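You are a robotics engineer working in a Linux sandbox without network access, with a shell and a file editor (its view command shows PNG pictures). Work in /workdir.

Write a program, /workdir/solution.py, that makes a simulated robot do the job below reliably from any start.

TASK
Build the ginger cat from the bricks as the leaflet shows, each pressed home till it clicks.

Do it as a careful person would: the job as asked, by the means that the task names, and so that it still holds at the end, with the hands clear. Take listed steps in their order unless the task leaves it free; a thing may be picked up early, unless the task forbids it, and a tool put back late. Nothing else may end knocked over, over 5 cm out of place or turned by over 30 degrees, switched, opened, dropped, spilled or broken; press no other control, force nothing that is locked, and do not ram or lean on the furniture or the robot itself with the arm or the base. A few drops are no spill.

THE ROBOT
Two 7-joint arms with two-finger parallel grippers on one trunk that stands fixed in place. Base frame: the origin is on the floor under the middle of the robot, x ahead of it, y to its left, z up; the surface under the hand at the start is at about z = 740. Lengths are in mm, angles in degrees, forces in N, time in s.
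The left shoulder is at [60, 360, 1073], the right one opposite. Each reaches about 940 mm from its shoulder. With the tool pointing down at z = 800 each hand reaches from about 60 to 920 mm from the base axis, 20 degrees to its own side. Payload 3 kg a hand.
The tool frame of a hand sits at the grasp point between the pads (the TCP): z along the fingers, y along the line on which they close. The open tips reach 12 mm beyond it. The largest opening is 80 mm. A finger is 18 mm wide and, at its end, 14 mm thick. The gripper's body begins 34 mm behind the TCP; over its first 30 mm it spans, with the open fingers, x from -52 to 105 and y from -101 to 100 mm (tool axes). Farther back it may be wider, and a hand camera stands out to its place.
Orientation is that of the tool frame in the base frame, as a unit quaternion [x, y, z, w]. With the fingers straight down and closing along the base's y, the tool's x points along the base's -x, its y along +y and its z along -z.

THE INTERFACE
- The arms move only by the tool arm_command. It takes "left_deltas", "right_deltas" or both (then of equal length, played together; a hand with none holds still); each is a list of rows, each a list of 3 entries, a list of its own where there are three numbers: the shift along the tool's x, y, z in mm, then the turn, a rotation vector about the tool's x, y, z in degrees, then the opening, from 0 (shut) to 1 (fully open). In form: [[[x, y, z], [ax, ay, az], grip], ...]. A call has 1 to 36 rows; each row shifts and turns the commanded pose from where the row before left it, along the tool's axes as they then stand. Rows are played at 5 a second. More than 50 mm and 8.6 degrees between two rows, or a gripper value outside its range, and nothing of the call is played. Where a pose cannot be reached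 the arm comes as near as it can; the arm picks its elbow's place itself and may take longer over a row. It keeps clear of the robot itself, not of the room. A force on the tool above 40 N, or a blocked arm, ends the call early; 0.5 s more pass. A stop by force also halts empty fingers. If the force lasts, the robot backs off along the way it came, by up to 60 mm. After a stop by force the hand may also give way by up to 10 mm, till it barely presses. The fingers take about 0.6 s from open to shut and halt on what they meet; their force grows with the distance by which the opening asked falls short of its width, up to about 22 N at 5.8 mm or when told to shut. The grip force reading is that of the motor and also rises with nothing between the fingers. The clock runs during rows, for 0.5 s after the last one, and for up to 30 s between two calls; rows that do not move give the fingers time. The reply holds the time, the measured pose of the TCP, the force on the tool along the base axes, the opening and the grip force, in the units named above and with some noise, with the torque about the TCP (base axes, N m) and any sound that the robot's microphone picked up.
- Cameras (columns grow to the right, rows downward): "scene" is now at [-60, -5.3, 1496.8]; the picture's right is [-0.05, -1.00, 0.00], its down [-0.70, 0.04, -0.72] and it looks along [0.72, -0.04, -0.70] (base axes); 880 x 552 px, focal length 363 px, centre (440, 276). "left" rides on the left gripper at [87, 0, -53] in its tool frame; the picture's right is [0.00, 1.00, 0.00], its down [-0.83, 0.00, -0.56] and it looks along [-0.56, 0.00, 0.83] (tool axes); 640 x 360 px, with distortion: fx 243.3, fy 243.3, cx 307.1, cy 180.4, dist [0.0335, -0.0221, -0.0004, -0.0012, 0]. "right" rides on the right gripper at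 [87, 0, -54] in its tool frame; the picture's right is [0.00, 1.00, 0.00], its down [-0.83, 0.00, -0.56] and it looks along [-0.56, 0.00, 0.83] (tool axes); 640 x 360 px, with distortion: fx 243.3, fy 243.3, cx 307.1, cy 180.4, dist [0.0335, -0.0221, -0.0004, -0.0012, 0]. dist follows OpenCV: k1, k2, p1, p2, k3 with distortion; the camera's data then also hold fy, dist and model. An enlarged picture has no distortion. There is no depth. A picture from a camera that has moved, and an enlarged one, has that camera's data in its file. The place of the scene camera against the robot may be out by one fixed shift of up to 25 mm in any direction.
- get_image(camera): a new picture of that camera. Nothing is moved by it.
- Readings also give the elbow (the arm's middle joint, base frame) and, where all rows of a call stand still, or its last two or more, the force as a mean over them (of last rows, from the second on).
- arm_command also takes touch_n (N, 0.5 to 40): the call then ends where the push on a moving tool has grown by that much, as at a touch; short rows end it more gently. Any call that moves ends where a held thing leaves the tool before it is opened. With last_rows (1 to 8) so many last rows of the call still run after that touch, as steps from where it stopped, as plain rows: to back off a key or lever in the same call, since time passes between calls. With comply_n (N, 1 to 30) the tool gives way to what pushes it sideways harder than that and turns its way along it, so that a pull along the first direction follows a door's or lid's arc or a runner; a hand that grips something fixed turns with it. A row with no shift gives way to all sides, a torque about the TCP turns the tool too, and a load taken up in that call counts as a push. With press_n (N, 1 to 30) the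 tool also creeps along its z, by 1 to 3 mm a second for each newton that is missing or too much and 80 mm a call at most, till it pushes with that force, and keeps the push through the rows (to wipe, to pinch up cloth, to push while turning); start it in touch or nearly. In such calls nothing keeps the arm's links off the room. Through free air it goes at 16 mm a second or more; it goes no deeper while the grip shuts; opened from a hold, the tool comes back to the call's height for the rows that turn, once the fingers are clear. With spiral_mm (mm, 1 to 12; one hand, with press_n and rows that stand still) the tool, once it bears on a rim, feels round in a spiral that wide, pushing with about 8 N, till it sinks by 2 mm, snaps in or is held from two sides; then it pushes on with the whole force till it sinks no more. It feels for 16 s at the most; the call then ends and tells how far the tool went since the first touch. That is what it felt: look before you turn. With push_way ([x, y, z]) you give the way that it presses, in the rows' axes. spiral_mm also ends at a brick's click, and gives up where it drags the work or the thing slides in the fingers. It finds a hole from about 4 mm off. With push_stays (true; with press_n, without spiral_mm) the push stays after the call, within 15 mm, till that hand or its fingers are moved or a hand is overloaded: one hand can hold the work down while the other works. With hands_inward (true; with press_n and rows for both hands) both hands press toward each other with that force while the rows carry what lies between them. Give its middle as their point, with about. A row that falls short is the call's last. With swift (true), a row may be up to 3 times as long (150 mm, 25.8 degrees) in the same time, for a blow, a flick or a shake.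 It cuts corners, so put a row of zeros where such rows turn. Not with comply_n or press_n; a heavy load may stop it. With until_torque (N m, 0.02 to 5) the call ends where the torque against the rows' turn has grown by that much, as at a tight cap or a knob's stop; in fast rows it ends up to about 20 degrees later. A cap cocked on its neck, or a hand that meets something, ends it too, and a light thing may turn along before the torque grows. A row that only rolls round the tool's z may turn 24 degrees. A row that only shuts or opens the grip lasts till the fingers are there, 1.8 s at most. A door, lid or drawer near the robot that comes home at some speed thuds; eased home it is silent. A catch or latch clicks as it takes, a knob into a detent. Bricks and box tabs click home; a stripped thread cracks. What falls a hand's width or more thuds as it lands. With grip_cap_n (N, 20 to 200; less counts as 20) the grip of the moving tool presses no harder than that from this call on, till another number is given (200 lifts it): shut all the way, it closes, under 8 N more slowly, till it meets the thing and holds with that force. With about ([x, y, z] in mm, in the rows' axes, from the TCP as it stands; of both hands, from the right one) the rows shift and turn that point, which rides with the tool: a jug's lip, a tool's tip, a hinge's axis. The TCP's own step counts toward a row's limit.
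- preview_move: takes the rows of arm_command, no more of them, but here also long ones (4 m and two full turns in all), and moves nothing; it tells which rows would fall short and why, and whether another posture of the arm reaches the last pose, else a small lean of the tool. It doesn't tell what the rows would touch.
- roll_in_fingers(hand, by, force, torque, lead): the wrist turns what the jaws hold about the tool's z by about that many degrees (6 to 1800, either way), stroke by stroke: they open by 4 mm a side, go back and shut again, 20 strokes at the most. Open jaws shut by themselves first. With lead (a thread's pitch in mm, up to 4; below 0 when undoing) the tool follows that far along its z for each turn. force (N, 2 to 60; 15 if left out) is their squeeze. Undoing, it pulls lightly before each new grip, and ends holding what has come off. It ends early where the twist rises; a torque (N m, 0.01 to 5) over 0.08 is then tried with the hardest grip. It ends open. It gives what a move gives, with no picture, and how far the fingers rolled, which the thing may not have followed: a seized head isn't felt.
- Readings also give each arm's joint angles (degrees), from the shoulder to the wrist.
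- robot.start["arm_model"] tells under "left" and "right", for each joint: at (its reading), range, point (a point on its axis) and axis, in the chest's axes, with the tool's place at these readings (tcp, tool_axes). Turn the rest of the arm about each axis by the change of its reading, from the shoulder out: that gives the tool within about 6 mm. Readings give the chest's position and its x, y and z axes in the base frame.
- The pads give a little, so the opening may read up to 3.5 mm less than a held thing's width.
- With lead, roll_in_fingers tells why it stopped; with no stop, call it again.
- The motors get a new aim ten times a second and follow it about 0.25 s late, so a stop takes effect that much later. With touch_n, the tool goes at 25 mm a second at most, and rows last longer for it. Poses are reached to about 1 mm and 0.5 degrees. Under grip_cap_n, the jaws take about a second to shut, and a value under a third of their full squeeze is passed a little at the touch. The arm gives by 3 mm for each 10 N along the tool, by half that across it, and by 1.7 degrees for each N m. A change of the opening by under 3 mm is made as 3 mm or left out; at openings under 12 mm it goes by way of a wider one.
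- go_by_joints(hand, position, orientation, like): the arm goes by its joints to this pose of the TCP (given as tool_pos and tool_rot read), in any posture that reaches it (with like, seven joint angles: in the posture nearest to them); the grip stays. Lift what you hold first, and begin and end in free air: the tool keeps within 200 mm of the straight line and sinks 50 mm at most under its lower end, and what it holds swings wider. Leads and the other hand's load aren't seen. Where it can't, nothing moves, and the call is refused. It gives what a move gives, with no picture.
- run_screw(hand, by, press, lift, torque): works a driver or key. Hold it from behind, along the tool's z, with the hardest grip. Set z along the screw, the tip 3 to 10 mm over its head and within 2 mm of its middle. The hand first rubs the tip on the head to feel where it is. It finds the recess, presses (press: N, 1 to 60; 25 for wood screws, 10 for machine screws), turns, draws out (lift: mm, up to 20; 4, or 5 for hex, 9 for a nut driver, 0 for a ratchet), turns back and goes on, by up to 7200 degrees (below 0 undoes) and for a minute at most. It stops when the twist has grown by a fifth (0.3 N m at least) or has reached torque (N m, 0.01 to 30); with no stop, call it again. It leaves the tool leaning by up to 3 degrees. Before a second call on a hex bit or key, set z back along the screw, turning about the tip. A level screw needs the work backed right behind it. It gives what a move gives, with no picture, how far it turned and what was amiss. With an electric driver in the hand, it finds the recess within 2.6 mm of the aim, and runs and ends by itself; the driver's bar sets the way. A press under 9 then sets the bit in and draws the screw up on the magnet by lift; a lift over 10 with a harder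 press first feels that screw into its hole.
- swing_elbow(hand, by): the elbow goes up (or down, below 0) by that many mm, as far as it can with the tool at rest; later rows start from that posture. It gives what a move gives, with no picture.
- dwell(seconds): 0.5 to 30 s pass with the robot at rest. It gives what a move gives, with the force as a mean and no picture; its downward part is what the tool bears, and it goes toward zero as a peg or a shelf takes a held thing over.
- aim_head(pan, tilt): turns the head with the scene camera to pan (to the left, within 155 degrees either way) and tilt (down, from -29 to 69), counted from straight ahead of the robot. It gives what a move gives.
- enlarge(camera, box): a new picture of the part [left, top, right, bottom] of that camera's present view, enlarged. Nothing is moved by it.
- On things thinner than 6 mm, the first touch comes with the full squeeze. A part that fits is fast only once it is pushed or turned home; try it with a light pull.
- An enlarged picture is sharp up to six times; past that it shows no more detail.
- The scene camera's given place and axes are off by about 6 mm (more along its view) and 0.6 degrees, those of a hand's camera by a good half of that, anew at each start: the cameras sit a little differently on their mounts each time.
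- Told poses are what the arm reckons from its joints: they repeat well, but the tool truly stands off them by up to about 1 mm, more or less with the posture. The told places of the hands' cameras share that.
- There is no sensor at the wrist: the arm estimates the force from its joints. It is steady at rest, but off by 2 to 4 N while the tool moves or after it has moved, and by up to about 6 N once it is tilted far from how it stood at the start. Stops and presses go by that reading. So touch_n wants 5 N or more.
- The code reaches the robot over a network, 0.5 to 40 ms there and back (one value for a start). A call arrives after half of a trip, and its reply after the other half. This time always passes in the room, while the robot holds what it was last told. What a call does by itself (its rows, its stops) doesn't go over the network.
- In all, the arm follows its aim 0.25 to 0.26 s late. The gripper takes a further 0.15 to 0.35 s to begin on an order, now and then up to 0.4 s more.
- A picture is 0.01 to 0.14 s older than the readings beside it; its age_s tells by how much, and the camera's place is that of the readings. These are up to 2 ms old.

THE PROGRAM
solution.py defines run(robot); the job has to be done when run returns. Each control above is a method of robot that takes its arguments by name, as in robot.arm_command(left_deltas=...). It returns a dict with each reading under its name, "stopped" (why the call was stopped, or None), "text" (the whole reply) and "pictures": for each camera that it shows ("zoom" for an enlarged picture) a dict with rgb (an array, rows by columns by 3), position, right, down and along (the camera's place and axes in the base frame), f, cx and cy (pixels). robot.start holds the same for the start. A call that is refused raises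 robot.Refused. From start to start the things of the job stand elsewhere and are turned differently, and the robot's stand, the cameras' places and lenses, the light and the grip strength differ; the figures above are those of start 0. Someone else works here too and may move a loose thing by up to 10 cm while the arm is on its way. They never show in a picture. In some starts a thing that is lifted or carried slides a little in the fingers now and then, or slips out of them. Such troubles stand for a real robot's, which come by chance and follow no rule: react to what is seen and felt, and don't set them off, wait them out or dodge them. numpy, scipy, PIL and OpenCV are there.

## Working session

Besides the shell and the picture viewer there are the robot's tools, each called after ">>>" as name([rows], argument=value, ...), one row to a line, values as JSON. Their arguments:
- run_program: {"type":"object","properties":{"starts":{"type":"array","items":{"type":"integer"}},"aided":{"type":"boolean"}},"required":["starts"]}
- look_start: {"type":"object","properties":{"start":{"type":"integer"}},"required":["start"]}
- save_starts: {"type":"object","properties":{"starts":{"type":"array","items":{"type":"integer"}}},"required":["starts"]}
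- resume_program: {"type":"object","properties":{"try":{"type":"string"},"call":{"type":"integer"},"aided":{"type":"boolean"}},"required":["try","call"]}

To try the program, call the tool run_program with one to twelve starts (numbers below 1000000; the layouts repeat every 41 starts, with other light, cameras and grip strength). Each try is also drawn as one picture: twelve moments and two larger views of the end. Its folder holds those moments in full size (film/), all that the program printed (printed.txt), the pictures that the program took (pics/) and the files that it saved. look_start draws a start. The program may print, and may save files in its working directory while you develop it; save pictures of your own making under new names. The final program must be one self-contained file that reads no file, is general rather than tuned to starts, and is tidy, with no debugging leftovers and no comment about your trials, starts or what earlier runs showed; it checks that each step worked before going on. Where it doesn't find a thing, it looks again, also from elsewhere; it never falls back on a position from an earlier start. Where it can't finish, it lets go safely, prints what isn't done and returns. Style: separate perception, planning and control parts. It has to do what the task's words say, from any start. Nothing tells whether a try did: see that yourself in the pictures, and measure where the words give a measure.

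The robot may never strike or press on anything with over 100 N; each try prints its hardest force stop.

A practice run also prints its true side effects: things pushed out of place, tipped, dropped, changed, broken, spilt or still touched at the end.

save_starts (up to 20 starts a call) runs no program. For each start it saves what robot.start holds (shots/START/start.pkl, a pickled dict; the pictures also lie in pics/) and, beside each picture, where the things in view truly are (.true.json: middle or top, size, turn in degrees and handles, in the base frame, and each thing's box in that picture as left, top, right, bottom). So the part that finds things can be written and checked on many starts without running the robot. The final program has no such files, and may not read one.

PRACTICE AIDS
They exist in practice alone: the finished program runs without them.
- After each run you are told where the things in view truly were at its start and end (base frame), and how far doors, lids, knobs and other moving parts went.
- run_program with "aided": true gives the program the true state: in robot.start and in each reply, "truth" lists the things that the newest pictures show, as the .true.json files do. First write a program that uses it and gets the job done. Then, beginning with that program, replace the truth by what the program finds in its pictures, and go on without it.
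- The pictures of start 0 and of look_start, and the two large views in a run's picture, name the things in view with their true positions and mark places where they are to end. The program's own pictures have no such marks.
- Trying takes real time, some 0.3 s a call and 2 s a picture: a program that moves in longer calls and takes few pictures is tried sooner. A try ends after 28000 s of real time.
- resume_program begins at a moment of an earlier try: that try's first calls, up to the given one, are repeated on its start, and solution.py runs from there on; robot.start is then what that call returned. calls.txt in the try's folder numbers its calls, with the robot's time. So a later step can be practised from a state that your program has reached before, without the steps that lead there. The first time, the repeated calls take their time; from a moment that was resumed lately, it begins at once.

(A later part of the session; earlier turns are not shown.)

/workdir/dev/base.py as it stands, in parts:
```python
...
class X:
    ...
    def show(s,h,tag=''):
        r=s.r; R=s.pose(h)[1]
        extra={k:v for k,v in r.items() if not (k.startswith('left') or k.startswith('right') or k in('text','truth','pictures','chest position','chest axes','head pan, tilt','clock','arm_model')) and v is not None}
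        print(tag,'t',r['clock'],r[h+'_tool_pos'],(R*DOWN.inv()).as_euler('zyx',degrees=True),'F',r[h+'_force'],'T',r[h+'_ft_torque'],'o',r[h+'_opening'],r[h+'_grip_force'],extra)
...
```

View /tmp/m.png

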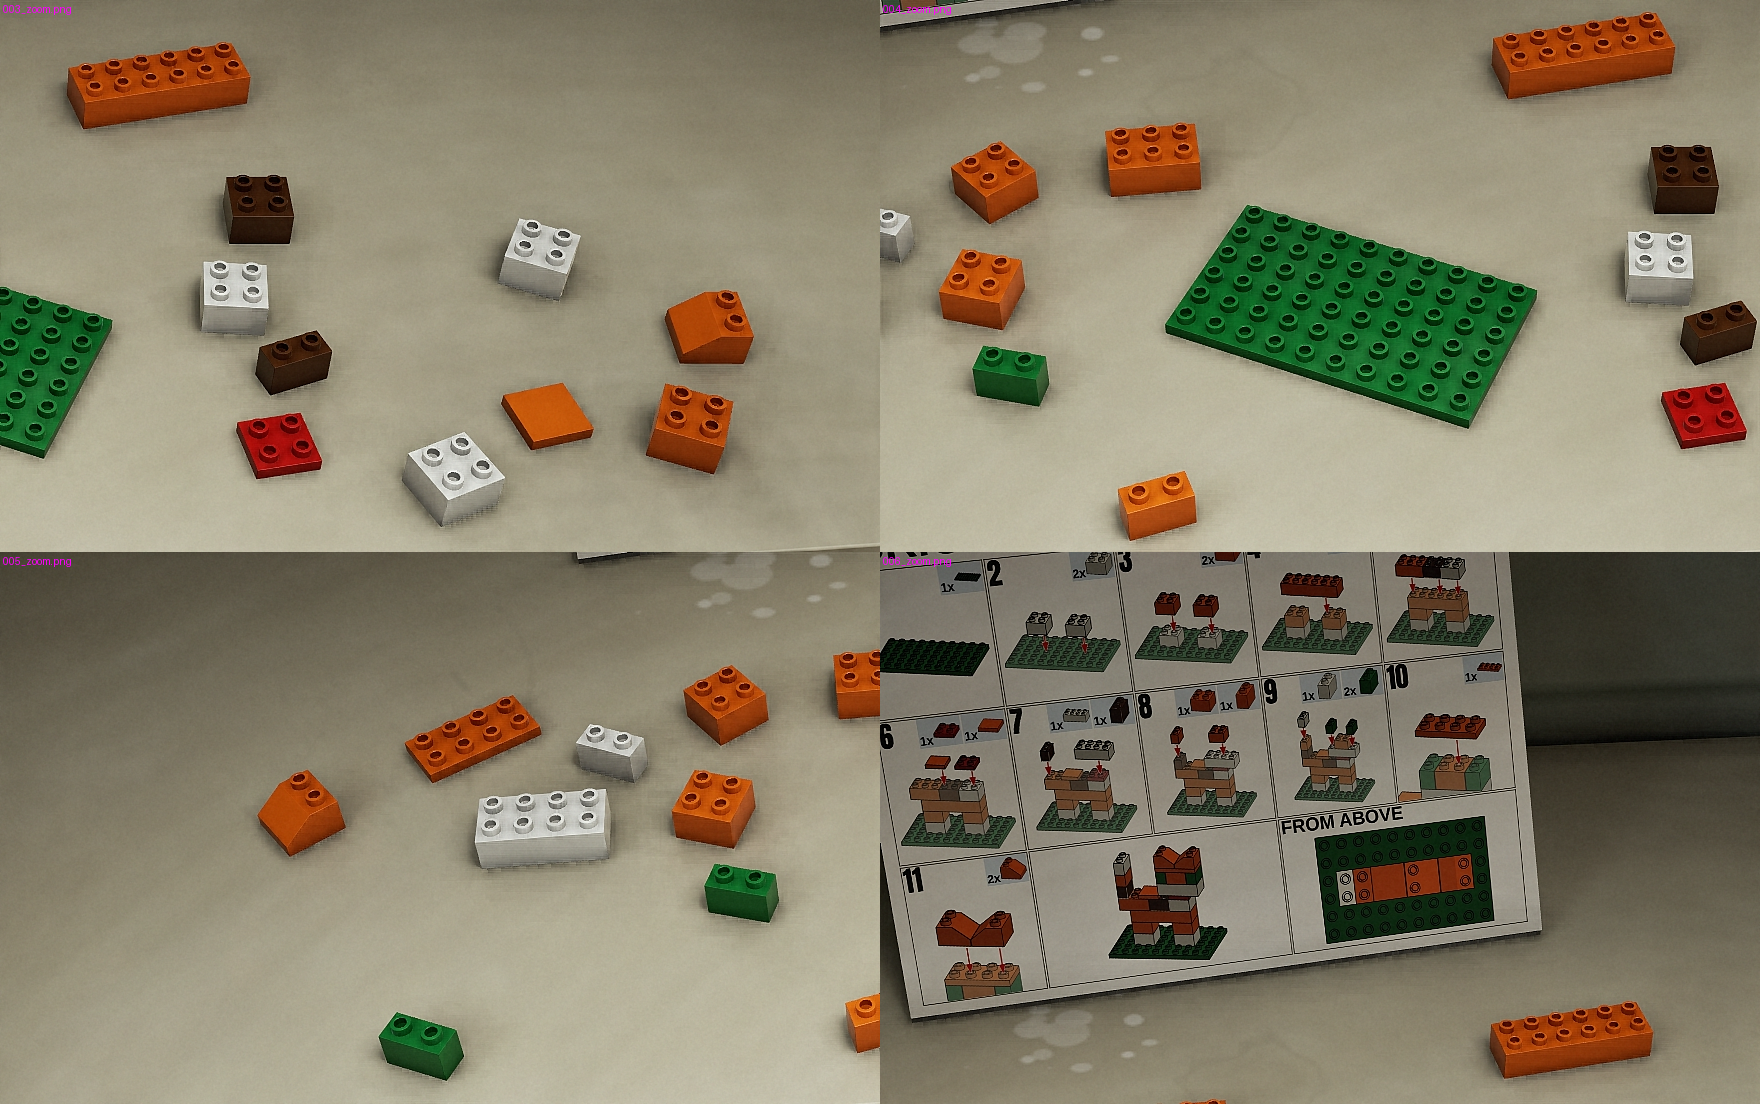

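View /tmp/m2.png

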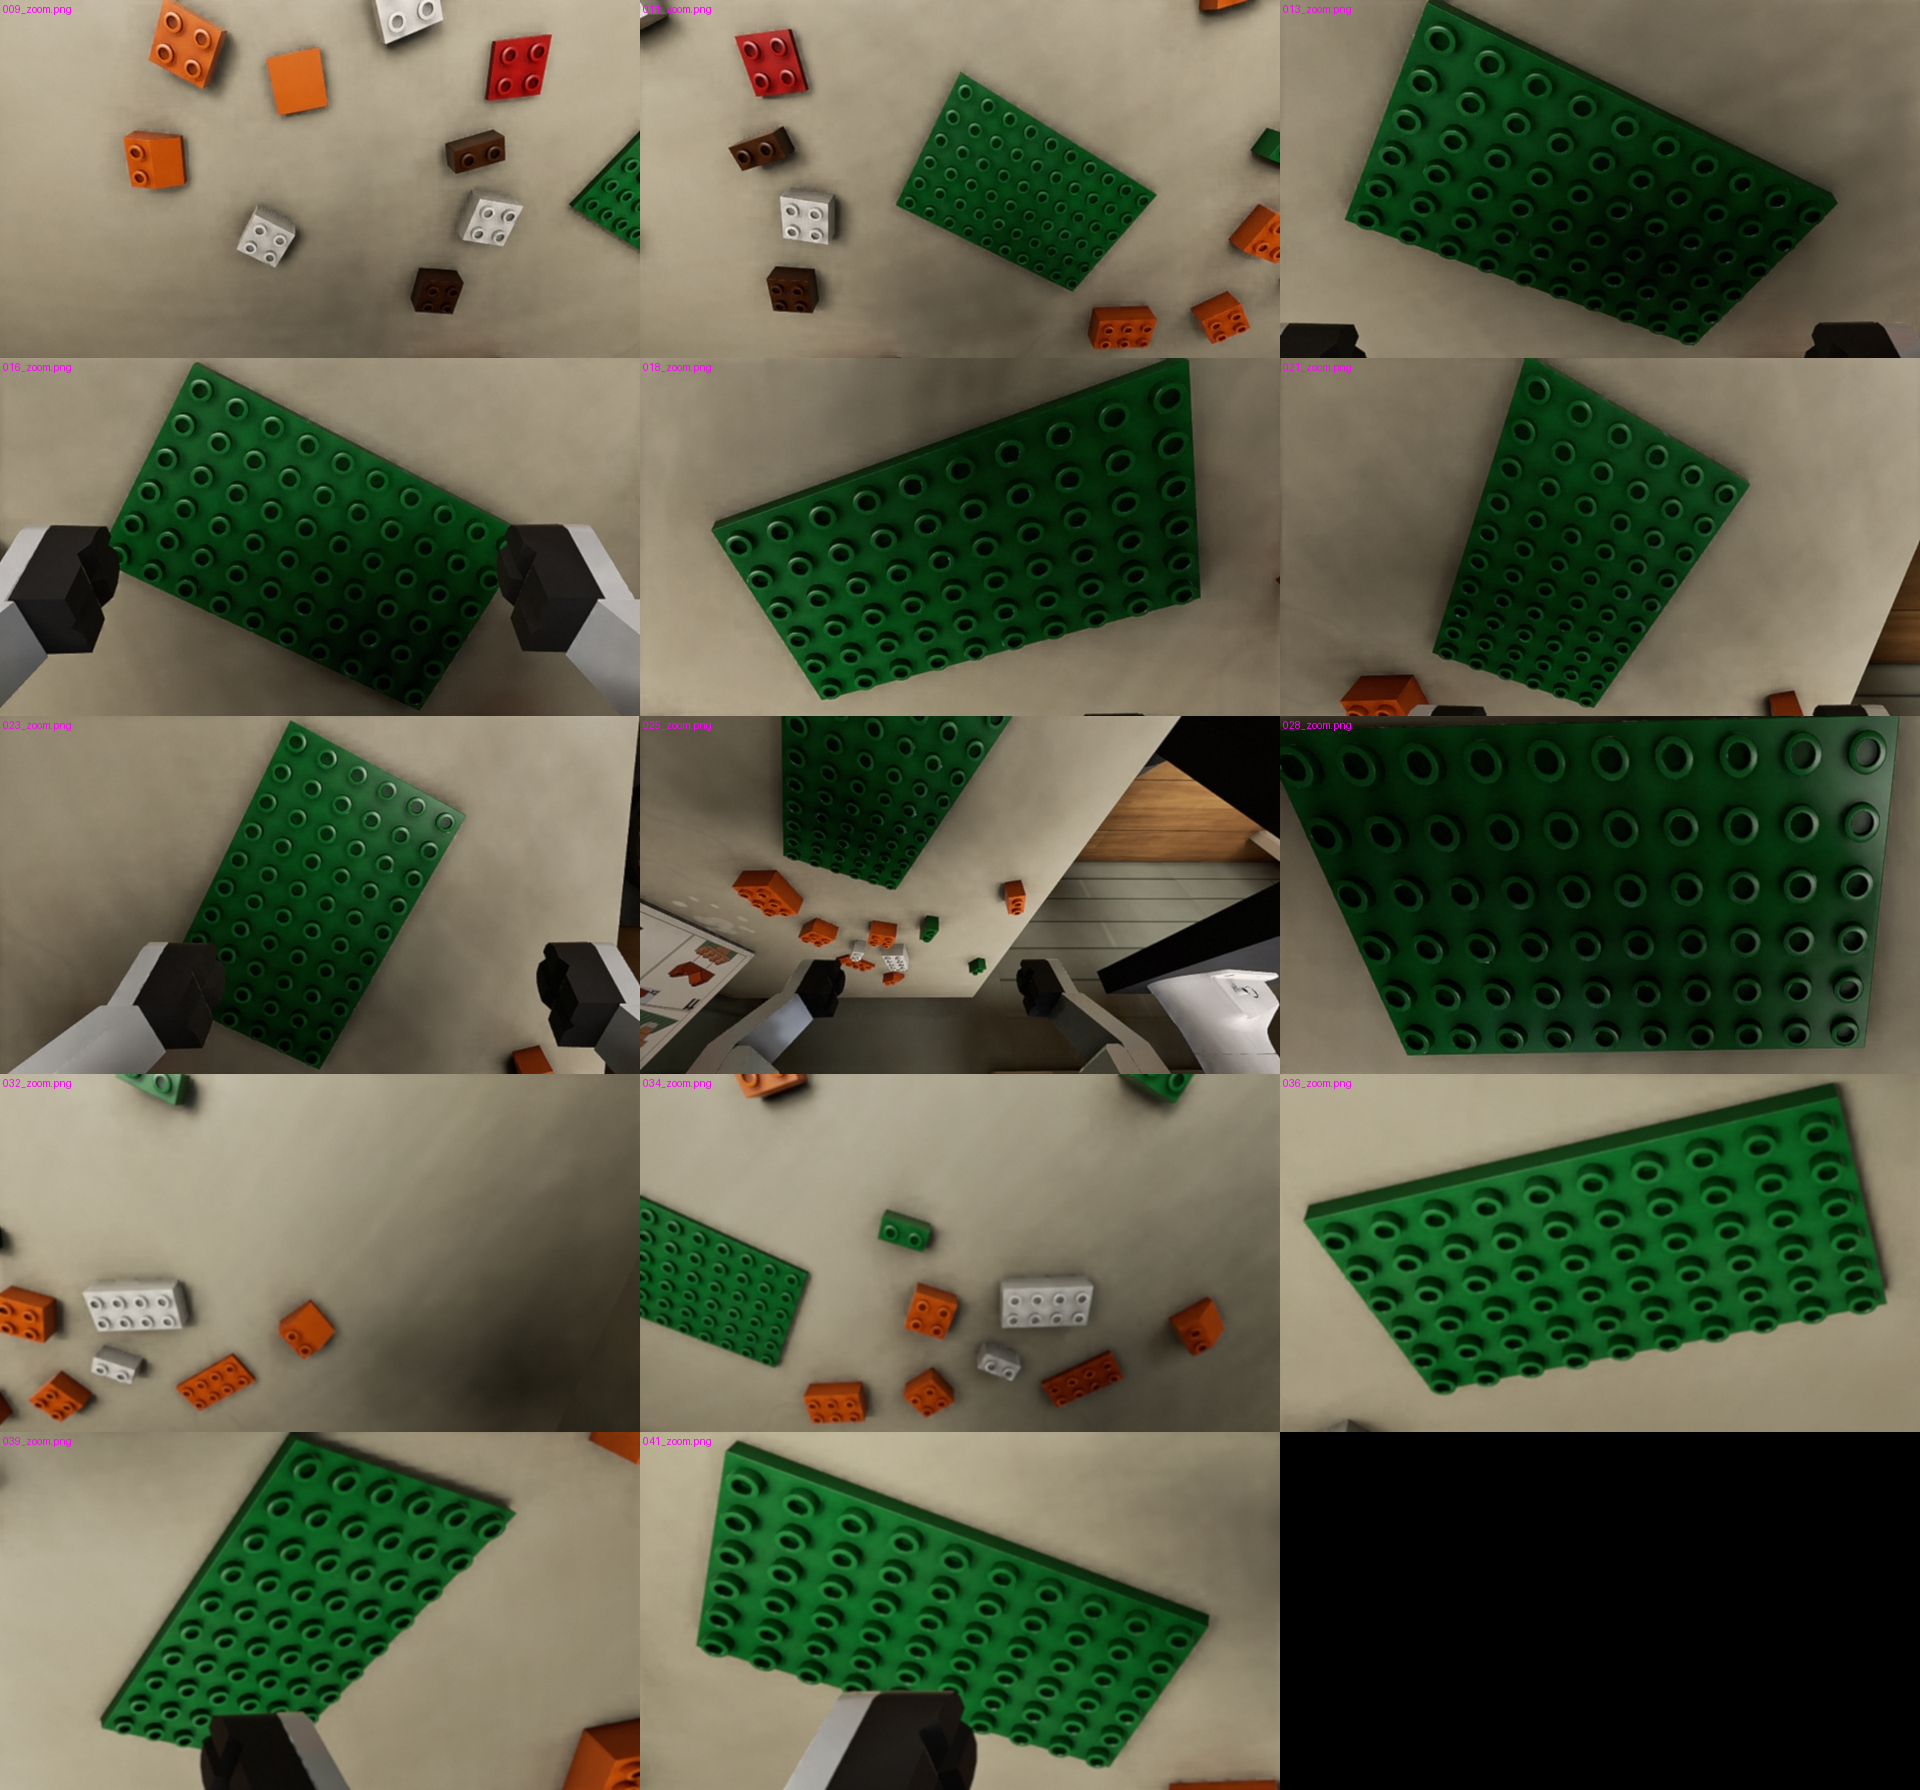

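```bash
cd /workdir; mkdir -p src data; for i in 0 1 2 3 4 5 7 10; do cp runs/006_start$i/data.pkl data/a$i.pkl; done
cat > src/a_head.py <<'EOF'
"""Builds the leaflet's ginger cat on the green base plate.

Parts of this file: geometry and the leaflet's model, perception, planning, control, the job.
Lengths are in mm, angles in degrees, forces in N. Poses are 4 x 4 matrices in the base frame.
"""
import itertools
from dataclasses import dataclass
from functools import lru_cache

import cv2
import numpy as np
from scipy.optimize import least_squares
from scipy.spatial import ConvexHull
from scipy.spatial.transform import Rotation
EOF
cat > src/b_geometry.py <<'EOF'


# ======================================================================================
# Geometry
# ======================================================================================

def shift(x=0.0, y=0.0, z=0.0):
    pose = np.eye(4)
    pose[:3, 3] = x, y, z
    return pose


def turn(x=0.0, y=0.0, z=0.0):
    """The turn by a rotation vector."""
    pose = np.eye(4)
    pose[:3, :3] = Rotation.from_rotvec([x, y, z], degrees=True).as_matrix()
    return pose


def from_vector(six):
    return shift(*six[:3]) @ turn(*six[3:])


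def to_vector(pose):
    return np.r_[pose[:3, 3], Rotation.from_matrix(pose[:3, :3]).as_rotvec(degrees=True)]


def level_pose(x, y, z, yaw):
    return shift(x, y, z) @ turn(z=yaw)


def inverse(pose):
    return np.linalg.inv(pose)


def apply(pose, points):
    return np.asarray(points, float) @ pose[:3, :3].T + pose[:3, 3]


def yaw_of(pose):
    return np.degrees(np.arctan2(pose[1, 0], pose[0, 0]))


def wrap(angle, period=360.0):
    return (angle + period / 2) % period - period / 2


def gap(first, second):
    """The level distance between two poses."""
    return float(np.linalg.norm(first[:2, 3] - second[:2, 3]))


def box(xs, ys, zs):
    return np.array(list(itertools.product(xs, ys, zs)), float)


class Solid:
    """A convex body, given by its corners."""

    def __init__(self, corners, planes=None):
        self.corners = np.asarray(corners, float)
        if planes is None:
            planes = np.unique(ConvexHull(self.corners).equations.round(6), axis=0)
        self.planes = planes

    def moved(self, pose):
        return Solid(apply(pose, self.corners), self.planes @ inverse(pose))

    def heights(self, points):
        """How far each point lies outside each face."""
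        return points @ self.planes[:, :3].T + self.planes[:, 3]

    def distance(self, points):
        """A lower bound of each point's distance from the body; below 0 inside it."""
        return self.heights(points).max(axis=-1)

    def hides(self, points, eye, skin=0.15):
        """Which points have this body between them and the eye."""
        start = self.heights(points) + skin
        rate = self.heights(eye) + skin - start
        crossing = -start / np.where(np.abs(rate) < 1e-9, 1e-9, rate)
        enters = np.where(rate < 0, crossing, 0.0).max(axis=1)
        leaves = np.where(rate >= 0, crossing, 1.0).min(axis=1)
        return np.maximum(enters, 0.0) < np.minimum(leaves, 1.0)

    def edges(self):
        """Each edge as its two ends and the normals of its two faces."""
        on_face = np.abs(self.heights(self.corners)) < 1e-3
        for i, j in itertools.combinations(range(len(self.corners)), 2):
            faces = np.flatnonzero(on_face[i] & on_face[j])
            if len(faces) == 2:
                yield self.corners[i], self.corners[j], *self.planes[faces, :3]


# ======================================================================================
# The bricks and the leaflet's model
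# ======================================================================================

TABLE_Z = 740.0
PITCH = 16.0
PLAY = 0.1
BRICK = 19.2
FLAT = 6.4
STUD_HEIGHT = 4.2
STUD_RADIUS = 4.7
HOLE_RADIUS = 3.0
SLOPE_LIP = 4.0


@dataclass(frozen=True)
class Kind:
    """A sort of piece. Its frame lies in the middle of its underside, x along the cat."""
    colour: str
    form: str
    columns: int
    rows: int = 2

    def __str__(self):
        return "{} {}x{} {}".format(self.colour, *sorted((self.rows, self.columns)), self.form)

    @property
    def height(self):
        return BRICK if self.form in ("brick", "slope") else FLAT

    @property
    def half(self):
        return np.array([self.columns, self.rows]) * PITCH / 2 - PLAY

    @property
    def period(self):
        """The smallest turn after which the piece looks the same."""
        return 360 if self.form == "slope" else 90 if self.columns == self.rows else 180

    @property
    @lru_cache(maxsize=None)
    def body(self):
        x, y = self.half
        if self.form != "slope":
            return Solid(box((-x, x), (-y, y), (0, self.height)))
        side = [(-x, 0), (x, 0), (x, SLOPE_LIP), (0, BRICK), (-x, BRICK)]
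        return Solid([(along, across, up) for along, up in side for across in (-y, y)])

    @property
    def studs(self):
        """The foot of each stud."""
        columns = {"tile": 0, "slope": 1}.get(self.form, self.columns)
        xs = (np.arange(columns) - (self.columns - 1) / 2) * PITCH
        ys = (np.arange(self.rows) - (self.rows - 1) / 2) * PITCH
        return box(xs, ys, [self.height]).reshape(-1, 3)


BASE = Kind("green", "plate", 10, 6)


@dataclass(frozen=True)
class Step:
    """One piece of the leaflet: its first column on the base, and how high it stands on it."""
    number: int
    kind: Kind
    column: int
    bricks_below: int
    flats_below: int = 0
    yaw: int = 0

    @property
    def seat(self):
        """The piece's pose in the frame of the base."""
        along = (self.column + (self.kind.columns - BASE.columns) / 2) * PITCH
        up = self.bricks_below * BRICK + (1 + self.flats_below) * FLAT
        return level_pose(along, 0, up, self.yaw)


STEPS = (
    Step(2, Kind("white", "brick", 2), 2, 0),
    Step(2, Kind("white", "brick", 2), 6, 0),
    Step(3, Kind("orange", "brick", 2), 2, 1),
    Step(3, Kind("orange", "brick", 2), 6, 1),
    Step(4, Kind("orange", "brick", 6), 2, 2),
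    Step(5, Kind("white", "brick", 2), 6, 3),
    Step(5, Kind("brown", "brick", 2), 4, 3),
    Step(5, Kind("orange", "brick", 3), 1, 3),
    Step(6, Kind("red", "plate", 2), 6, 4),
    Step(6, Kind("orange", "tile", 2), 3, 4),
    Step(7, Kind("white", "brick", 4), 5, 4, 1),
    Step(7, Kind("brown", "brick", 1), 1, 4),
    Step(8, Kind("orange", "brick", 2), 6, 5, 1),
    Step(8, Kind("orange", "brick", 1), 1, 5),
    Step(9, Kind("white", "brick", 1), 1, 6),
    Step(9, Kind("green", "brick", 1), 5, 5, 1),
    Step(9, Kind("green", "brick", 1), 8, 5, 1),
    Step(10, Kind("orange", "plate", 4), 5, 6, 1),
    Step(11, Kind("orange", "slope", 2), 5, 6, 2),
    Step(11, Kind("orange", "slope", 2), 7, 6, 2, 180),
)
KINDS = tuple(dict.fromkeys(step.kind for step in STEPS))
EOF
cat > src/c_fit.py <<'EOF'


# ======================================================================================
# Perception: pictures and the fitting of edge models
# ======================================================================================

BODY_EDGE, STUD_RIM, STUD_HOLE = range(3)


class View:
    """A picture without distortion, with its camera and what is known to block its sight."""

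    def __init__(self, picture, correction=np.eye(4), blockers=()):
        self.rgb = np.asarray(picture["rgb"], np.float32)
        self.size = np.array(self.rgb.shape[1::-1])
        self.f = float(picture["f"])
        self.centre = np.array([picture["cx"], picture["cy"]], float) - PIXEL_SHIFT
        self.told = camera_pose(picture)
        self.pose = self.told @ correction
        self.blockers = list(blockers)
        self.tensor, self.directions = self._edge_maps()

    def _edge_maps(self):
        """The colour gradient's tensor, and the edges as vectors of twice their angle."""
        smooth = cv2.GaussianBlur(self.rgb, (0, 0), 0.9)
        dx = cv2.Sobel(smooth, cv2.CV_32F, 1, 0, scale=1 / 8)
        dy = cv2.Sobel(smooth, cv2.CV_32F, 0, 1, scale=1 / 8)
        tensor = np.stack([(dx * dx).sum(2), (dx * dy).sum(2), (dy * dy).sum(2)], axis=2)
        light = cv2.GaussianBlur(self.rgb.max(axis=2), (0, 0), 12) + 40
        tensor /= (light * light)[..., None]
        doubled = np.stack([tensor[..., 0] - tensor[..., 2], 2 * tensor[..., 1]], axis=2)
        strength = np.sqrt(np.linalg.norm(doubled, axis=2, keepdims=True)) + 1e-9
        return tensor, doubled / (strength * (strength + EDGE_CONTRAST))

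    @property
    def eye(self):
        return self.pose[:3, 3]

    def project(self, points):
        local = (np.asarray(points) - self.eye) @ self.pose[:3, :3]
        return self.centre + self.f * local[..., :2] / np.maximum(local[..., 2:], 1.0)

    def on_level(self, pixels, z):
        """Where the rays through these pixels meet the level z."""
        flat = (np.asarray(pixels, float) - self.centre) / self.f
        rays = np.concatenate([flat, np.ones_like(flat[..., :1])], axis=-1) @ self.pose[:3, :3].T
        return self.eye + rays * (z - self.eye[2]) / np.minimum(rays[..., 2:], -1e-3)

    def scale(self, point):
        """Pixels for each mm at this point."""
        return self.f / max((point - self.eye) @ self.pose[:3, 2], 1.0)

    def shows(self, points, border=2):
        pixels = self.project(points)
        shown = np.all((pixels > border) & (pixels < self.size - 1 - border), axis=1)
        for solid in self.blockers:
            shown &= ~solid.hides(points, self.eye)
        return shown

    def outline(self, corners):
        return cv2.convexHull(self.project(corners).clip(-9999, 9999).astype(np.float32))[:, 0]

    def mask(self, corner_sets, grow=0):
        """The pixels that these convex bodies cover."""
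        mask = np.zeros(self.rgb.shape[:2], np.uint8)
        for corners in corner_sets:
            fill(mask, self.outline(corners))
        return widen(mask, grow) > 0


PIXEL_SHIFT = 0.5
EDGE_CONTRAST = 0.012


def camera_pose(picture):
    pose = shift(*picture["position"])
    axes = np.column_stack([picture[name] for name in ("right", "down", "along")])
    pose[:3, :3] = Rotation.from_matrix(axes).as_matrix()
    return pose


def fill(mask, polygon):
    cv2.fillConvexPoly(mask, np.round(polygon * 16).astype(np.int32), 1, shift=4)


def widen(mask, pixels):
    """Grows a mask by so many pixels, or shrinks it if they are below 0."""
    radius = int(round(abs(pixels)))
    disc = cv2.getStructuringElement(cv2.MORPH_ELLIPSE, (2 * radius + 1,) * 2)
    return (cv2.dilate if pixels > 0 else cv2.erode)(mask.astype(np.uint8), disc)


def sample(image, pixels):
    """The image between its pixels; pixels has the shape (n, m, 2)."""
    return cv2.remap(image, pixels.astype(np.float32), None, cv2.INTER_LINEAR)


class Model:
    """The edges of pieces that move as one, as points with their tangents."""

    def __init__(self, parts):
        self.solids = [kind.body.moved(pose) for kind, pose in parts]
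        self.studs = np.vstack([apply(pose, kind.studs) for kind, pose in parts])
        rows = [row for solid in self.solids for row in self._body_rows(solid)]
        rows += [row for stud in self.studs for row in self._stud_rows(stud)]
        table = np.array(rows)
        self.points, self.tangents = table[:, 0:3], table[:, 3:6]
        self.faces, self.sort = table[:, 6:12].reshape(-1, 2, 3), table[:, 12]
        tops = self.points[self.sort == STUD_RIM]
        self.corners = np.vstack([solid.corners for solid in self.solids] + [tops])
        self.middle = (self.corners.min(axis=0) + self.corners.max(axis=0)) / 2

    @staticmethod
    def _body_rows(solid, spacing=2.0):
        for start, end, first, second in solid.edges():
            length = np.linalg.norm(end - start)
            count = max(int(length / spacing), 2)
            for share in (np.arange(count) + 0.5) / count:
                point = start + share * (end - start)
                yield [*point, *(end - start) / length, *first, *second, BODY_EDGE]

    @staticmethod
    def _stud_rows(foot, count=12):
        for angle in (np.arange(count) + 0.5) * 2 * np.pi / count:
            out = np.array([np.cos(angle), np.sin(angle), 0])
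            for radius, sort in ((STUD_RADIUS, STUD_RIM), (HOLE_RADIUS, STUD_HOLE)):
                point = foot + radius * out + [0, 0, STUD_HEIGHT]
                yield [*point, -out[1], out[0], 0, 0, 0, 1, 0, 0, 1, sort]

    def facing(self, eye):
        """The indices of the edge points that the model does not hide from this eye."""
        rays = eye - self.points
        rays /= np.linalg.norm(rays, axis=1, keepdims=True)
        index = np.flatnonzero((np.einsum("nfk,nk->nf", self.faces, rays) > 0.02).any(axis=1))
        for solid in self.solids:
            index = index[~solid.hides(self.points[index], eye)]
        body = index[self.sort[index] == BODY_EDGE]
        points, rays = self.points[body, None], rays[body, None]
        rise = self.studs[:, 2] + STUD_HEIGHT * 0.8 - points[..., 2]
        passing = points[..., :2] + rays[..., :2] * (rise / np.maximum(rays[..., 2], 0.05))[..., None]
        near = np.linalg.norm(passing - self.studs[:, :2], axis=2) < STUD_RADIUS + 0.5
        return np.setdiff1d(index, body[(near & (rise > 0)).any(axis=1)])


@lru_cache(maxsize=None)
def piece_model(kind):
    return Model([(kind, np.eye(4))])


@lru_cache(maxsize=None)
def cat_model(count):
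    """The base with the first so many pieces on it."""
    return Model([(BASE, np.eye(4))] + [(step.kind, step.seat) for step in STEPS[:count]])


@dataclass
class Fit:
    """A model's pose, how well the picture bears its edges out, and the share of them in view."""
    pose: np.ndarray
    support: float
    shown: float


class EdgeFitter:
    """Moves a model till its edges lie on those of a picture.

    Moves are six numbers: shifts along and turns about the model's own axes, at its middle.
    """

    def __init__(self, view, model, pose):
        self.view, self.model, self.pose = view, model, pose
        self.pick_edges()

    def pick_edges(self):
        facing = self.model.facing(apply(inverse(self.pose), self.view.eye))
        self.index = facing[self.view.shows(apply(self.pose, self.model.points[facing]))]
        self.shown = len(self.index) / max(len(facing), 1)

    def moved(self, move):
        return self.pose @ shift(*self.model.middle) @ from_vector(move) @ shift(*-self.model.middle)

    def layout(self, stride=1):
        """The edge points in the picture, their normals, and their travel for each move."""
        index = self.index[::stride]
        points = self.model.points[index]
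        pixels = self.view.project(apply(self.pose, points))
        along = self.view.project(apply(self.pose, points + 0.1 * self.model.tangents[index])) - pixels
        normals = along[:, ::-1] * [1, -1] / (np.linalg.norm(along, axis=1, keepdims=True) + 1e-9)
        travel = [self.view.project(apply(self.moved(move), points)) - pixels for move in np.eye(6) * 0.1]
        return pixels, normals, np.stack(travel, axis=2) / 0.1

    @staticmethod
    def agreement(directions, pixels, normals):
        """How well the picture's edges agree with the model's, for each set of pixels."""
        doubled = np.column_stack([normals[:, 0] ** 2 - normals[:, 1] ** 2, 2 * normals.prod(axis=1)])
        return np.einsum("mnk,nk->mn", sample(directions, pixels), doubled)

    def search(self, spans, step=0.8):
        """Tries a grid of moves within these spans and takes the best."""
        if len(self.index) < 12:
            return self
        pixels, normals, travel = self.layout(stride=2 * (len(self.index) // 700) + 1)
        radius = np.linalg.norm(self.model.corners - self.model.middle, axis=1).max()
        steps = [step] * 3 + [1.5 * np.degrees(step / radius)] * 3
        axes = [np.arange(-round(span / size), round(span / size) + 1) * size for span, size in zip(spans, steps)]
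        moves = np.array(list(itertools.product(*axes)), np.float32)
        blur = 0.4 * step * self.view.scale(self.pose[:3, 3])
        directions = cv2.GaussianBlur(self.view.directions, (0, 0), blur)
        rates = travel.reshape(-1, 6).T.astype(np.float32)
        scores = [self.agreement(directions, pixels + (chunk @ rates).reshape(len(chunk), -1, 2), normals).mean(1)
                  for chunk in np.array_split(moves, len(moves) // 1000 + 1)]
        self.pose = self.moved(moves[np.argmax(np.concatenate(scores))])
        self.pick_edges()
        return self

    def offsets(self, pixels, normals, reach):
        """How far along its normal each point finds an edge, and how clear that edge is."""
        along = np.linspace(-1.5, 1.5, 25) * reach
        tensor = sample(self.view.tensor, pixels[:, None] + along[:, None] * normals[:, None])
        nx, ny = normals[:, :1], normals[:, 1:]
        profile = np.sqrt(np.maximum(
            nx * nx * tensor[..., 0] + 2 * nx * ny * tensor[..., 1] + ny * ny * tensor[..., 2], 0))
        profile = cv2.GaussianBlur(profile, (7, 1), 0.4 / (along[1] - along[0]))
        left, middle, right = profile[:, :-2], profile[:, 1:-1], profile[:, 2:]
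        clear = middle / (middle + 2 * EDGE_CONTRAST) * ((middle >= left) & (middle > right))
        best = np.argmax(clear * np.exp(-(along[1:-1] / reach) ** 2), axis=1)
        at = np.arange(len(best)), best
        bend = np.maximum(2 * middle[at] - left[at] - right[at], 1e-9)
        fine = np.clip((right[at] - left[at]) / (2 * bend), -0.5, 0.5)
        return along[best + 1] + fine * (along[1] - along[0]), clear[at] ** 2

    def refine(self, freedom, reaches=(1.0, 0.8, 0.6, 0.5, 0.4, 0.4)):
        """Least squares on the nearest edges. freedom: how far each move may be off beforehand."""
        stiffness = np.diag(1 / np.maximum(freedom, 1e-4) ** 2)
        total = np.zeros(6)
        scale = self.view.scale(self.pose[:3, 3])
        for reach in reaches if len(self.index) >= 12 else ():
            reach = max(reach * scale, 1.3)
            pixels, normals, travel = self.layout()
            offsets, clear = self.offsets(pixels, normals, reach)
            rates = np.einsum("nk,nkm->nm", normals, travel)
            move = np.zeros(6)
            for _ in range(4):
                weights = clear / (1 + ((offsets - rates @ move) / (0.4 * reach)) ** 2) ** 2
                move = np.linalg.solve((rates.T * weights) @ rates + stiffness,
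                                       (rates.T * weights) @ offsets - stiffness @ total)
            total += move
            self.pose = self.moved(move)
        return self

    def result(self):
        if len(self.index) < 12:
            return Fit(self.pose, 0.0, self.shown)
        pixels, normals, _ = self.layout()
        support = self.agreement(self.view.directions, pixels[None], normals).mean()
        return Fit(self.pose, float(support), self.shown)


ON_TABLE = (9, 9, 0, 0, 0, 9)
UNBOUND = (9, 9, 9, 9, 9, 9)
EOF
cat > dev/build.sh <<'EOF'
#!/bin/bash
cd /workdir; cat src/*.py > dev/lib.py
EOF
chmod +x dev/build.sh; dev/build.sh
cat > dev/viz.py <<'EOF'
import cv2, numpy as np, pickle
from lib import *
np.set_printoptions(precision=2, suppress=True, linewidth=200)
def draw(view, items, z=2):
    im=cv2.resize(view.rgb.astype(np.uint8),None,fx=z,fy=z,interpolation=cv2.INTER_CUBIC)
    for model,pose,*label in items:
        F=EdgeFitter(view,model,pose)
        for u in view.project(apply(pose,model.points[F.index])):
            cv2.circle(im,tuple(np.round(((u+0.5)*z-0.5)*16).astype(int)),12,(0,255,255),-1,cv2.LINE_AA,4)
        if label:
            u=view.project(pose[:3,3])*z; cv2.putText(im,label[0],(int(u[0])-40,int(u[1])+30),0,0.45,(0,0,255),1,cv2.LINE_AA)
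    return im
def save(ims,cols,path='/tmp/m.png'):
    h=max(i.shape[0] for i in ims); w=max(i.shape[1] for i in ims)
    W=np.zeros((h*((len(ims)+cols-1)//cols),w*cols,3),np.uint8)
    for k,i in enumerate(ims): W[k//cols*h:k//cols*h+i.shape[0],k%cols*w:k%cols*w+i.shape[1]]=i
    cv2.imwrite(path,W[...,::-1])
def load(i): return pickle.load(open(f'/workdir/data/{i}.pkl','rb'))
EOF
cat > dev/t1.py <<'EOF'
from viz import *
import time
for s in (0,4,7):
    D=load(f'a{s}'); t=D['start']['truth'][0]; P0=level_pose(*t['centre'][:2],740,t['yaw']); ims=[]
    for d in D['data']:
        if d['tag']!='calib': continue
        v=View(d['pic']); t0=time.time()
        F=EdgeFitter(v,cat_model(0),P0).search((7,7,0,0,0,2),1.0).refine(UNBOUND,(1.5,1.5,1.2,1,1)).refine(UNBOUND)
        r=F.result(); px,n,tr=F.layout(); sc=v.scale(P0[:3,3]); off,w=F.offsets(px,n,0.6*sc)
        M=F.model; pts=M.points[F.index]; so=M.sort[F.index]
        cen=(np.round((pts-8)/16)*16+8); out=(pts-cen)*[1,1,0]; out/=np.linalg.norm(out,axis=1,keepdims=True)
        rate=np.einsum('nk,nk->n',n,v.project(apply(F.pose,pts+out*0.1))-px)/0.1
        def dr(k): m=(so==k)&(np.abs(off)<0.5*sc); return (w*rate*off)[m].sum()/(w*rate*rate)[m].sum()
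        print(s,d['cam'],to_vector(inverse(P0)@r.pose),'sup %.2f shown %.2f t %.2f'%(r.support,r.shown,time.time()-t0),'rim %.2f hole %.2f'%(dr(1),dr(2)))
        ims.append(draw(v,[(F.model,r.pose)],1.5))
    if s==4: save(ims[:4]+ims[7:9],2)
EOF
cd dev; python3 t1.py
```

```text
0 right [-4.01  7.36  0.05 -0.05  0.38  0.57] sup 0.20 shown 1.00 t 0.06 rim 0.01 hole 0.01
0 right [-4.93 -6.61  1.74 -1.31  0.34  0.36] sup 0.29 shown 0.98 t 0.04 rim -0.00 hole 0.01
0 right [ 0.33  8.68 -1.03  0.68 -0.5   0.22] sup 0.25 shown 1.00 t 0.04 rim -0.01 hole 0.02
0 right [-4.12 -0.95  0.33 -0.64 -0.13  0.68] sup 0.29 shown 1.00 t 0.04 rim 0.01 hole -0.01
0 right [-5.17 -2.86  3.78 -0.45 -0.59  0.99] sup 0.55 shown 0.95 t 0.04 rim 0.01 hole 0.01
0 right [-2.31 -0.39 -0.32  0.48  0.22  0.6 ] sup 0.27 shown 0.75 t 0.03 rim -0.00 hole 0.02
0 right [ 0.42 -2.96  1.24  0.48 -0.57  0.93] sup 0.31 shown 0.97 t 0.04 rim -0.03 hole 0.02
0 left [ 0.61  2.13 -5.62 -0.28 -0.1   0.02] sup 0.87 shown 1.00 t 0.04 rim -0.10 hole -0.18
0 left [-3.03 -1.99 -1.1  -0.37  1.32  0.39] sup 0.58 shown 1.00 t 0.04 rim -0.05 hole -0.02
0 left [-0.97  1.03 -5.09 -0.26 -0.16  0.03] sup 0.79 shown 1.00 t 0.04 rim -0.10 hole -0.14
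4 right [ 4.67 -2.76  1.82 -0.11 -0.34 -0.67] sup 0.83 shown 1.00 t 0.04 rim -0.07 hole -0.17
4 right [ 3.85 -1.71  3.43  0.07 -0.2  -0.45] sup 0.83 shown 1.00 t 0.04 rim -0.09 hole -0.11
4 right [ 1.27 -5.71  1.89 -0.42 -0.25 -0.63] sup 0.84 shown 1.00 t 0.05 rim -0.10 hole -0.15
4 right [ 2.45  2.78  2.16  0.4   0.07 -0.77] sup 0.81 shown 1.00 t 0.04 rim -0.11 hole -0.15
4 right [ 0.98  2.28  3.56  0.56  0.25 -0.55] sup 0.76 shown 1.00 t 0.04 rim -0.12 hole -0.12
4 right [ 3.03  2.63  0.72  0.35 -0.15 -0.77] sup 0.67 shown 0.77 t 0.04 rim -0.08 hole -0.16
4 right [-1.8   2.74  2.79  0.31  0.29 -0.74] sup 0.83 shown 1.00 t 0.04 rim -0.11 hole -0.06
4 left [ 2.26  0.2  -5.97 -0.47 -0.36  0.04] sup 0.80 shown 1.00 t 0.04 rim -0.13 hole -0.28
4 left [ 1.04 -2.37 -6.67 -0.65  0.21  0.02] sup 0.69 shown 0.99 t 0.04 rim -0.07 hole -0.24
4 left [ 1.81  2.46 -5.2  -0.09 -0.47 -0.1 ] sup 0.75 shown 1.00 t 0.04 rim -0.10 hole -0.25
7 right [-3.15 -2.13  6.25 -0.02 -0.05  0.6 ] sup 0.87 shown 1.00 t 0.04 rim -0.08 hole -0.10
7 right [-3.76  3.1   2.42 -0.14 -0.18  0.1 ] sup 0.51 shown 0.99 t 0.04 rim -0.02 hole 0.02
7 right [-4.79  1.24  5.91  0.02  0.07  0.59] sup 0.87 shown 1.00 t 0.04 rim -0.09 hole -0.12
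7 right [ 2.74 -1.8   3.28 -0.69 -2.34  0.71] sup 0.49 shown 1.00 t 0.04 rim -0.04 hole -0.01
7 right [-1.72 -1.97  2.66 -0.15  0.04  0.85] sup 0.56 shown 0.99 t 0.04 rim -0.04 hole 0.03
7 right [ 4.3  -0.79  5.08  0.42 -0.26  0.47] sup 0.77 shown 0.75 t 0.04 rim -0.07 hole -0.14
7 right [ 2.25  1.67  3.49 -0.87 -0.75  1.02] sup 0.56 shown 0.96 t 0.04 rim -0.05 hole 0.03
7 left [-0.83  2.31  3.81  0.39 -0.32  0.11] sup 0.84 shown 1.00 t 0.05 rim -0.12 hole -0.16
7 left [ 0.7   3.26  2.82  0.09 -0.52  0.1 ] sup 0.77 shown 1.00 t 0.04 rim -0.07 hole -0.13
7 left [-1.14  1.18  3.33  0.48 -0.02  0.11] sup 0.78 shown 1.00 t 0.04 rim -0.11 hole -0.12
```

View /tmp/m.png

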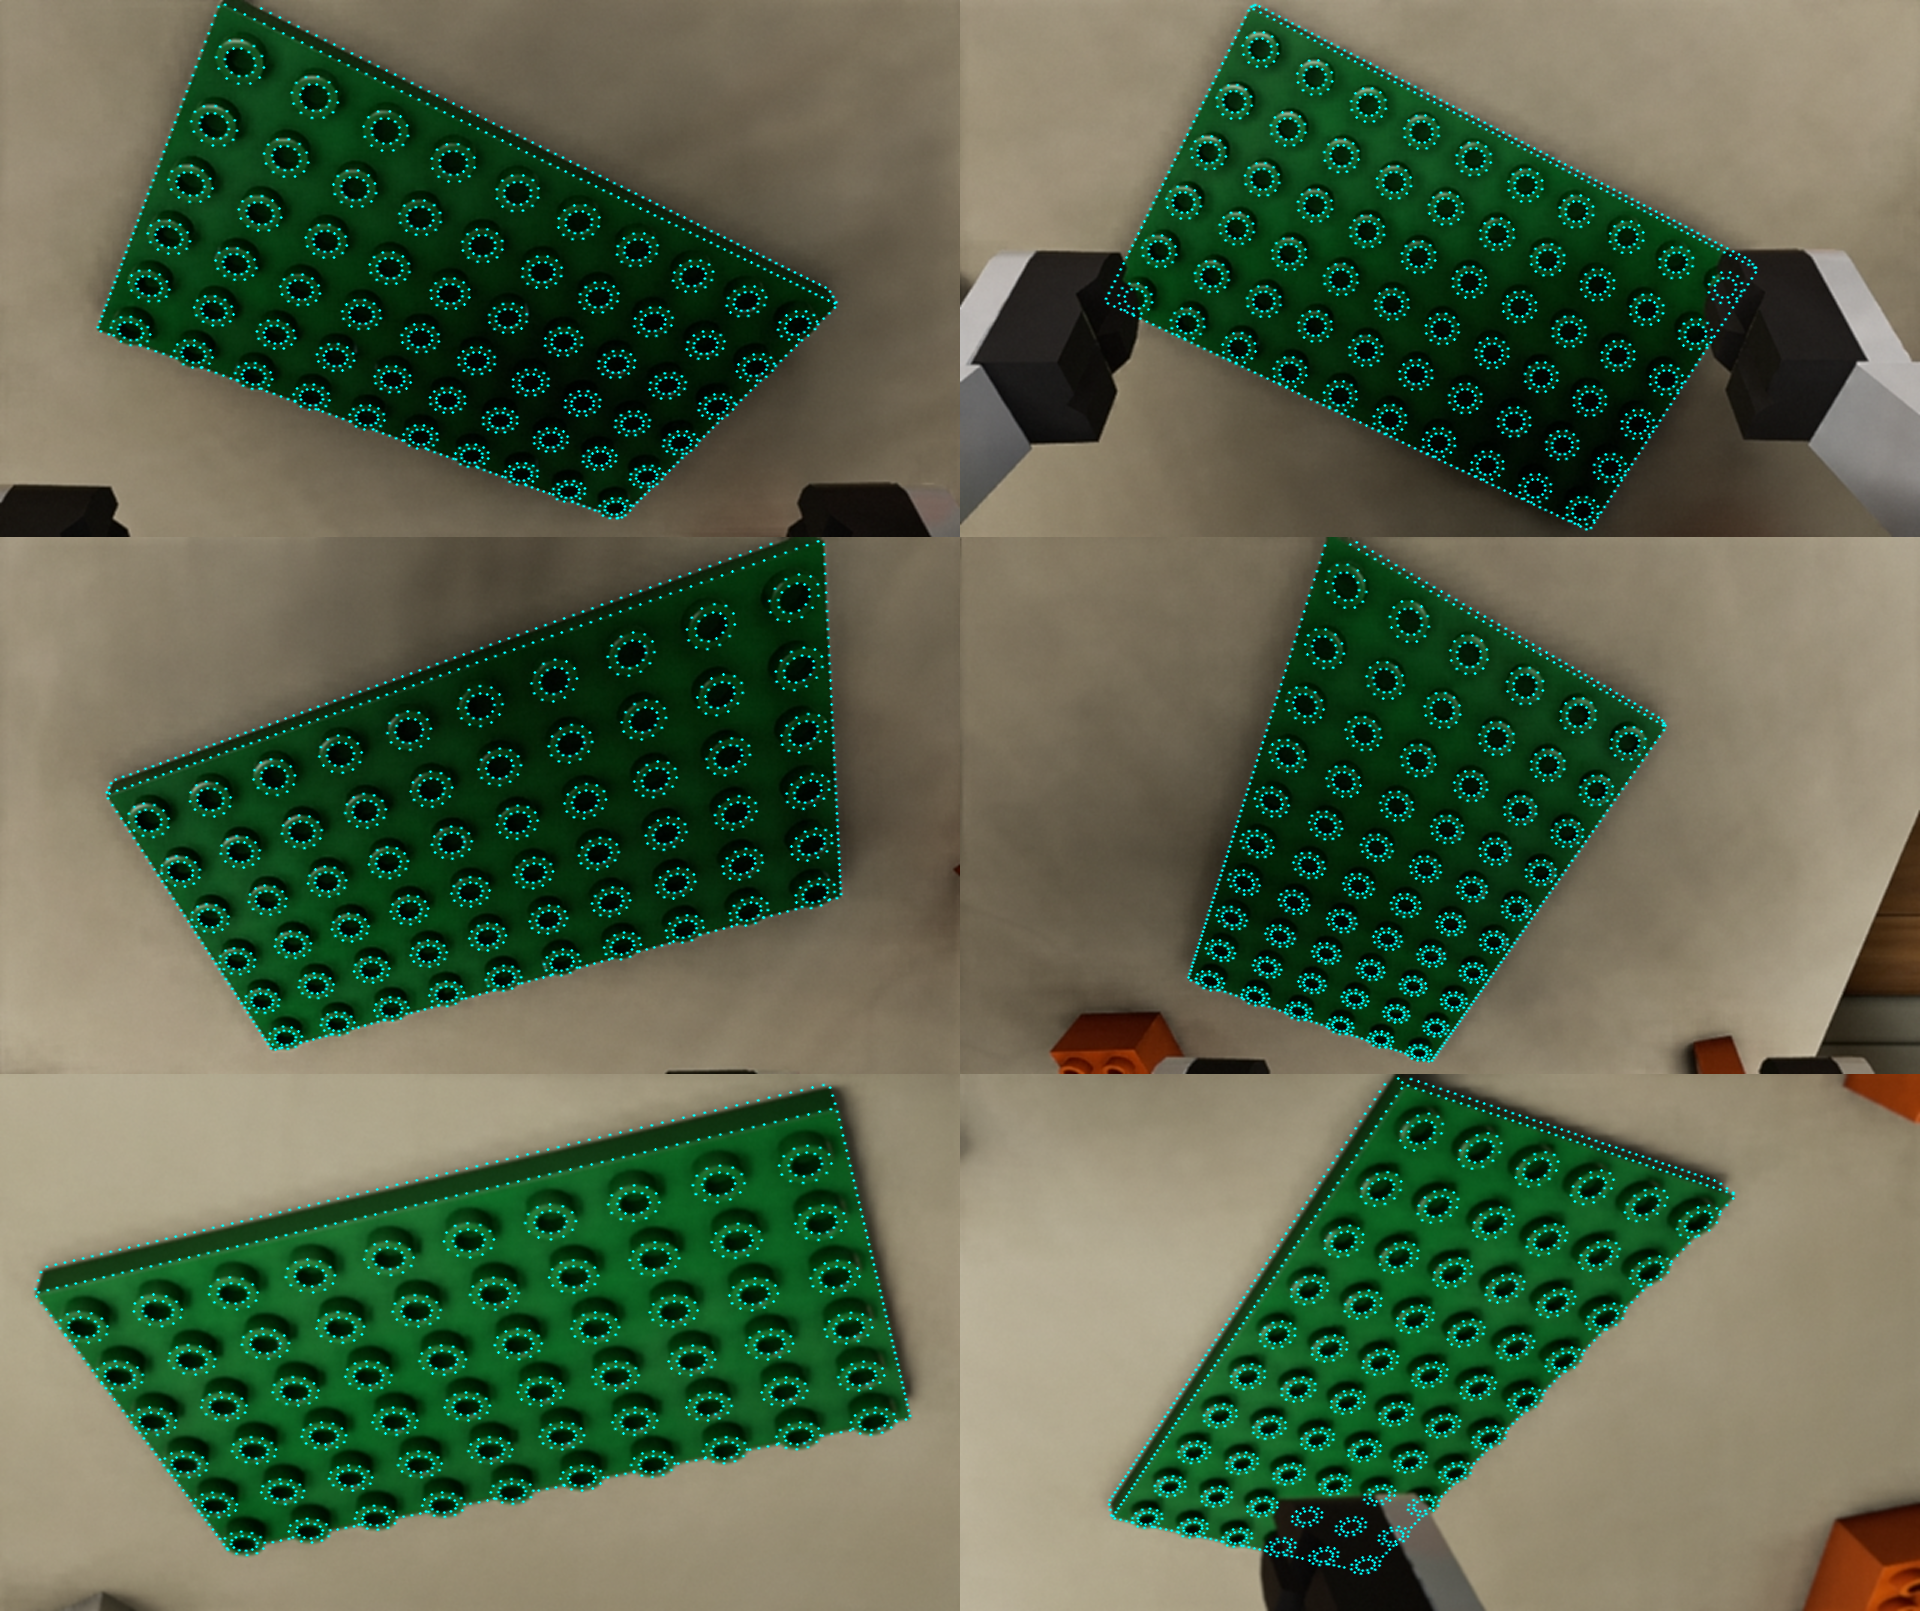

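```bash
cd /workdir/dev; cat > t2.py <<'EOF'
from viz import *
ims=[]
for s,k in ((0,1),(2,2),(5,0),(10,1),(0,4),(3,5),(7,13),(1,14)):
    d=load(f'a{s}')['data'][k]; rgb=cv2.GaussianBlur(d['pic']['rgb'].astype(np.float32),(0,0),1.2)+6
    L=np.log(rgb); red=L[...,0]-L[...,1]; blue=L[...,2]-L[...,1]
    m=(np.abs(red)<0.25); r0,b0=np.median(red[m]),np.median(blue[m]); print(s,d['cam'],r0,b0,np.median(rgb[m],0))
    g=lambda a,lo,hi: cv2.applyColorMap(np.clip((a-lo)/(hi-lo)*255,0,255).astype(np.uint8),cv2.COLORMAP_JET)[...,::-1]
    for im in (d['pic']['rgb'],g(red-r0,-1,1),g(blue-b0,-0.2,0.2)): ims.append(cv2.resize(np.ascontiguousarray(im),(480,280),interpolation=cv2.INTER_AREA))
save(ims[:12],3); save(ims[12:],3,'/tmp/m2.png')
EOF
python3 t2.py
```

```text
0 scene 0.04079199 -0.15965748 [182.28 174.62 148.66]
2 scene 0.09865999 -0.266294 [150.95 136.76 104.98]
5 scene 0.06432414 -0.22278166 [167.84 157.42 125.89]
10 scene 0.13176537 -0.2739601 [164.07 143.68 109.05]
0 right 0.044644833 -0.17887688 [184.45 176.01 147.06]
3 right 0.09689188 -0.2246716 [155.54 141.36 112.94]
7 left 0.07353449 -0.23446083 [147.52 136.94 108.26]
1 left 0.0719738 -0.18953228 [157.71 146.23 121.01]
```

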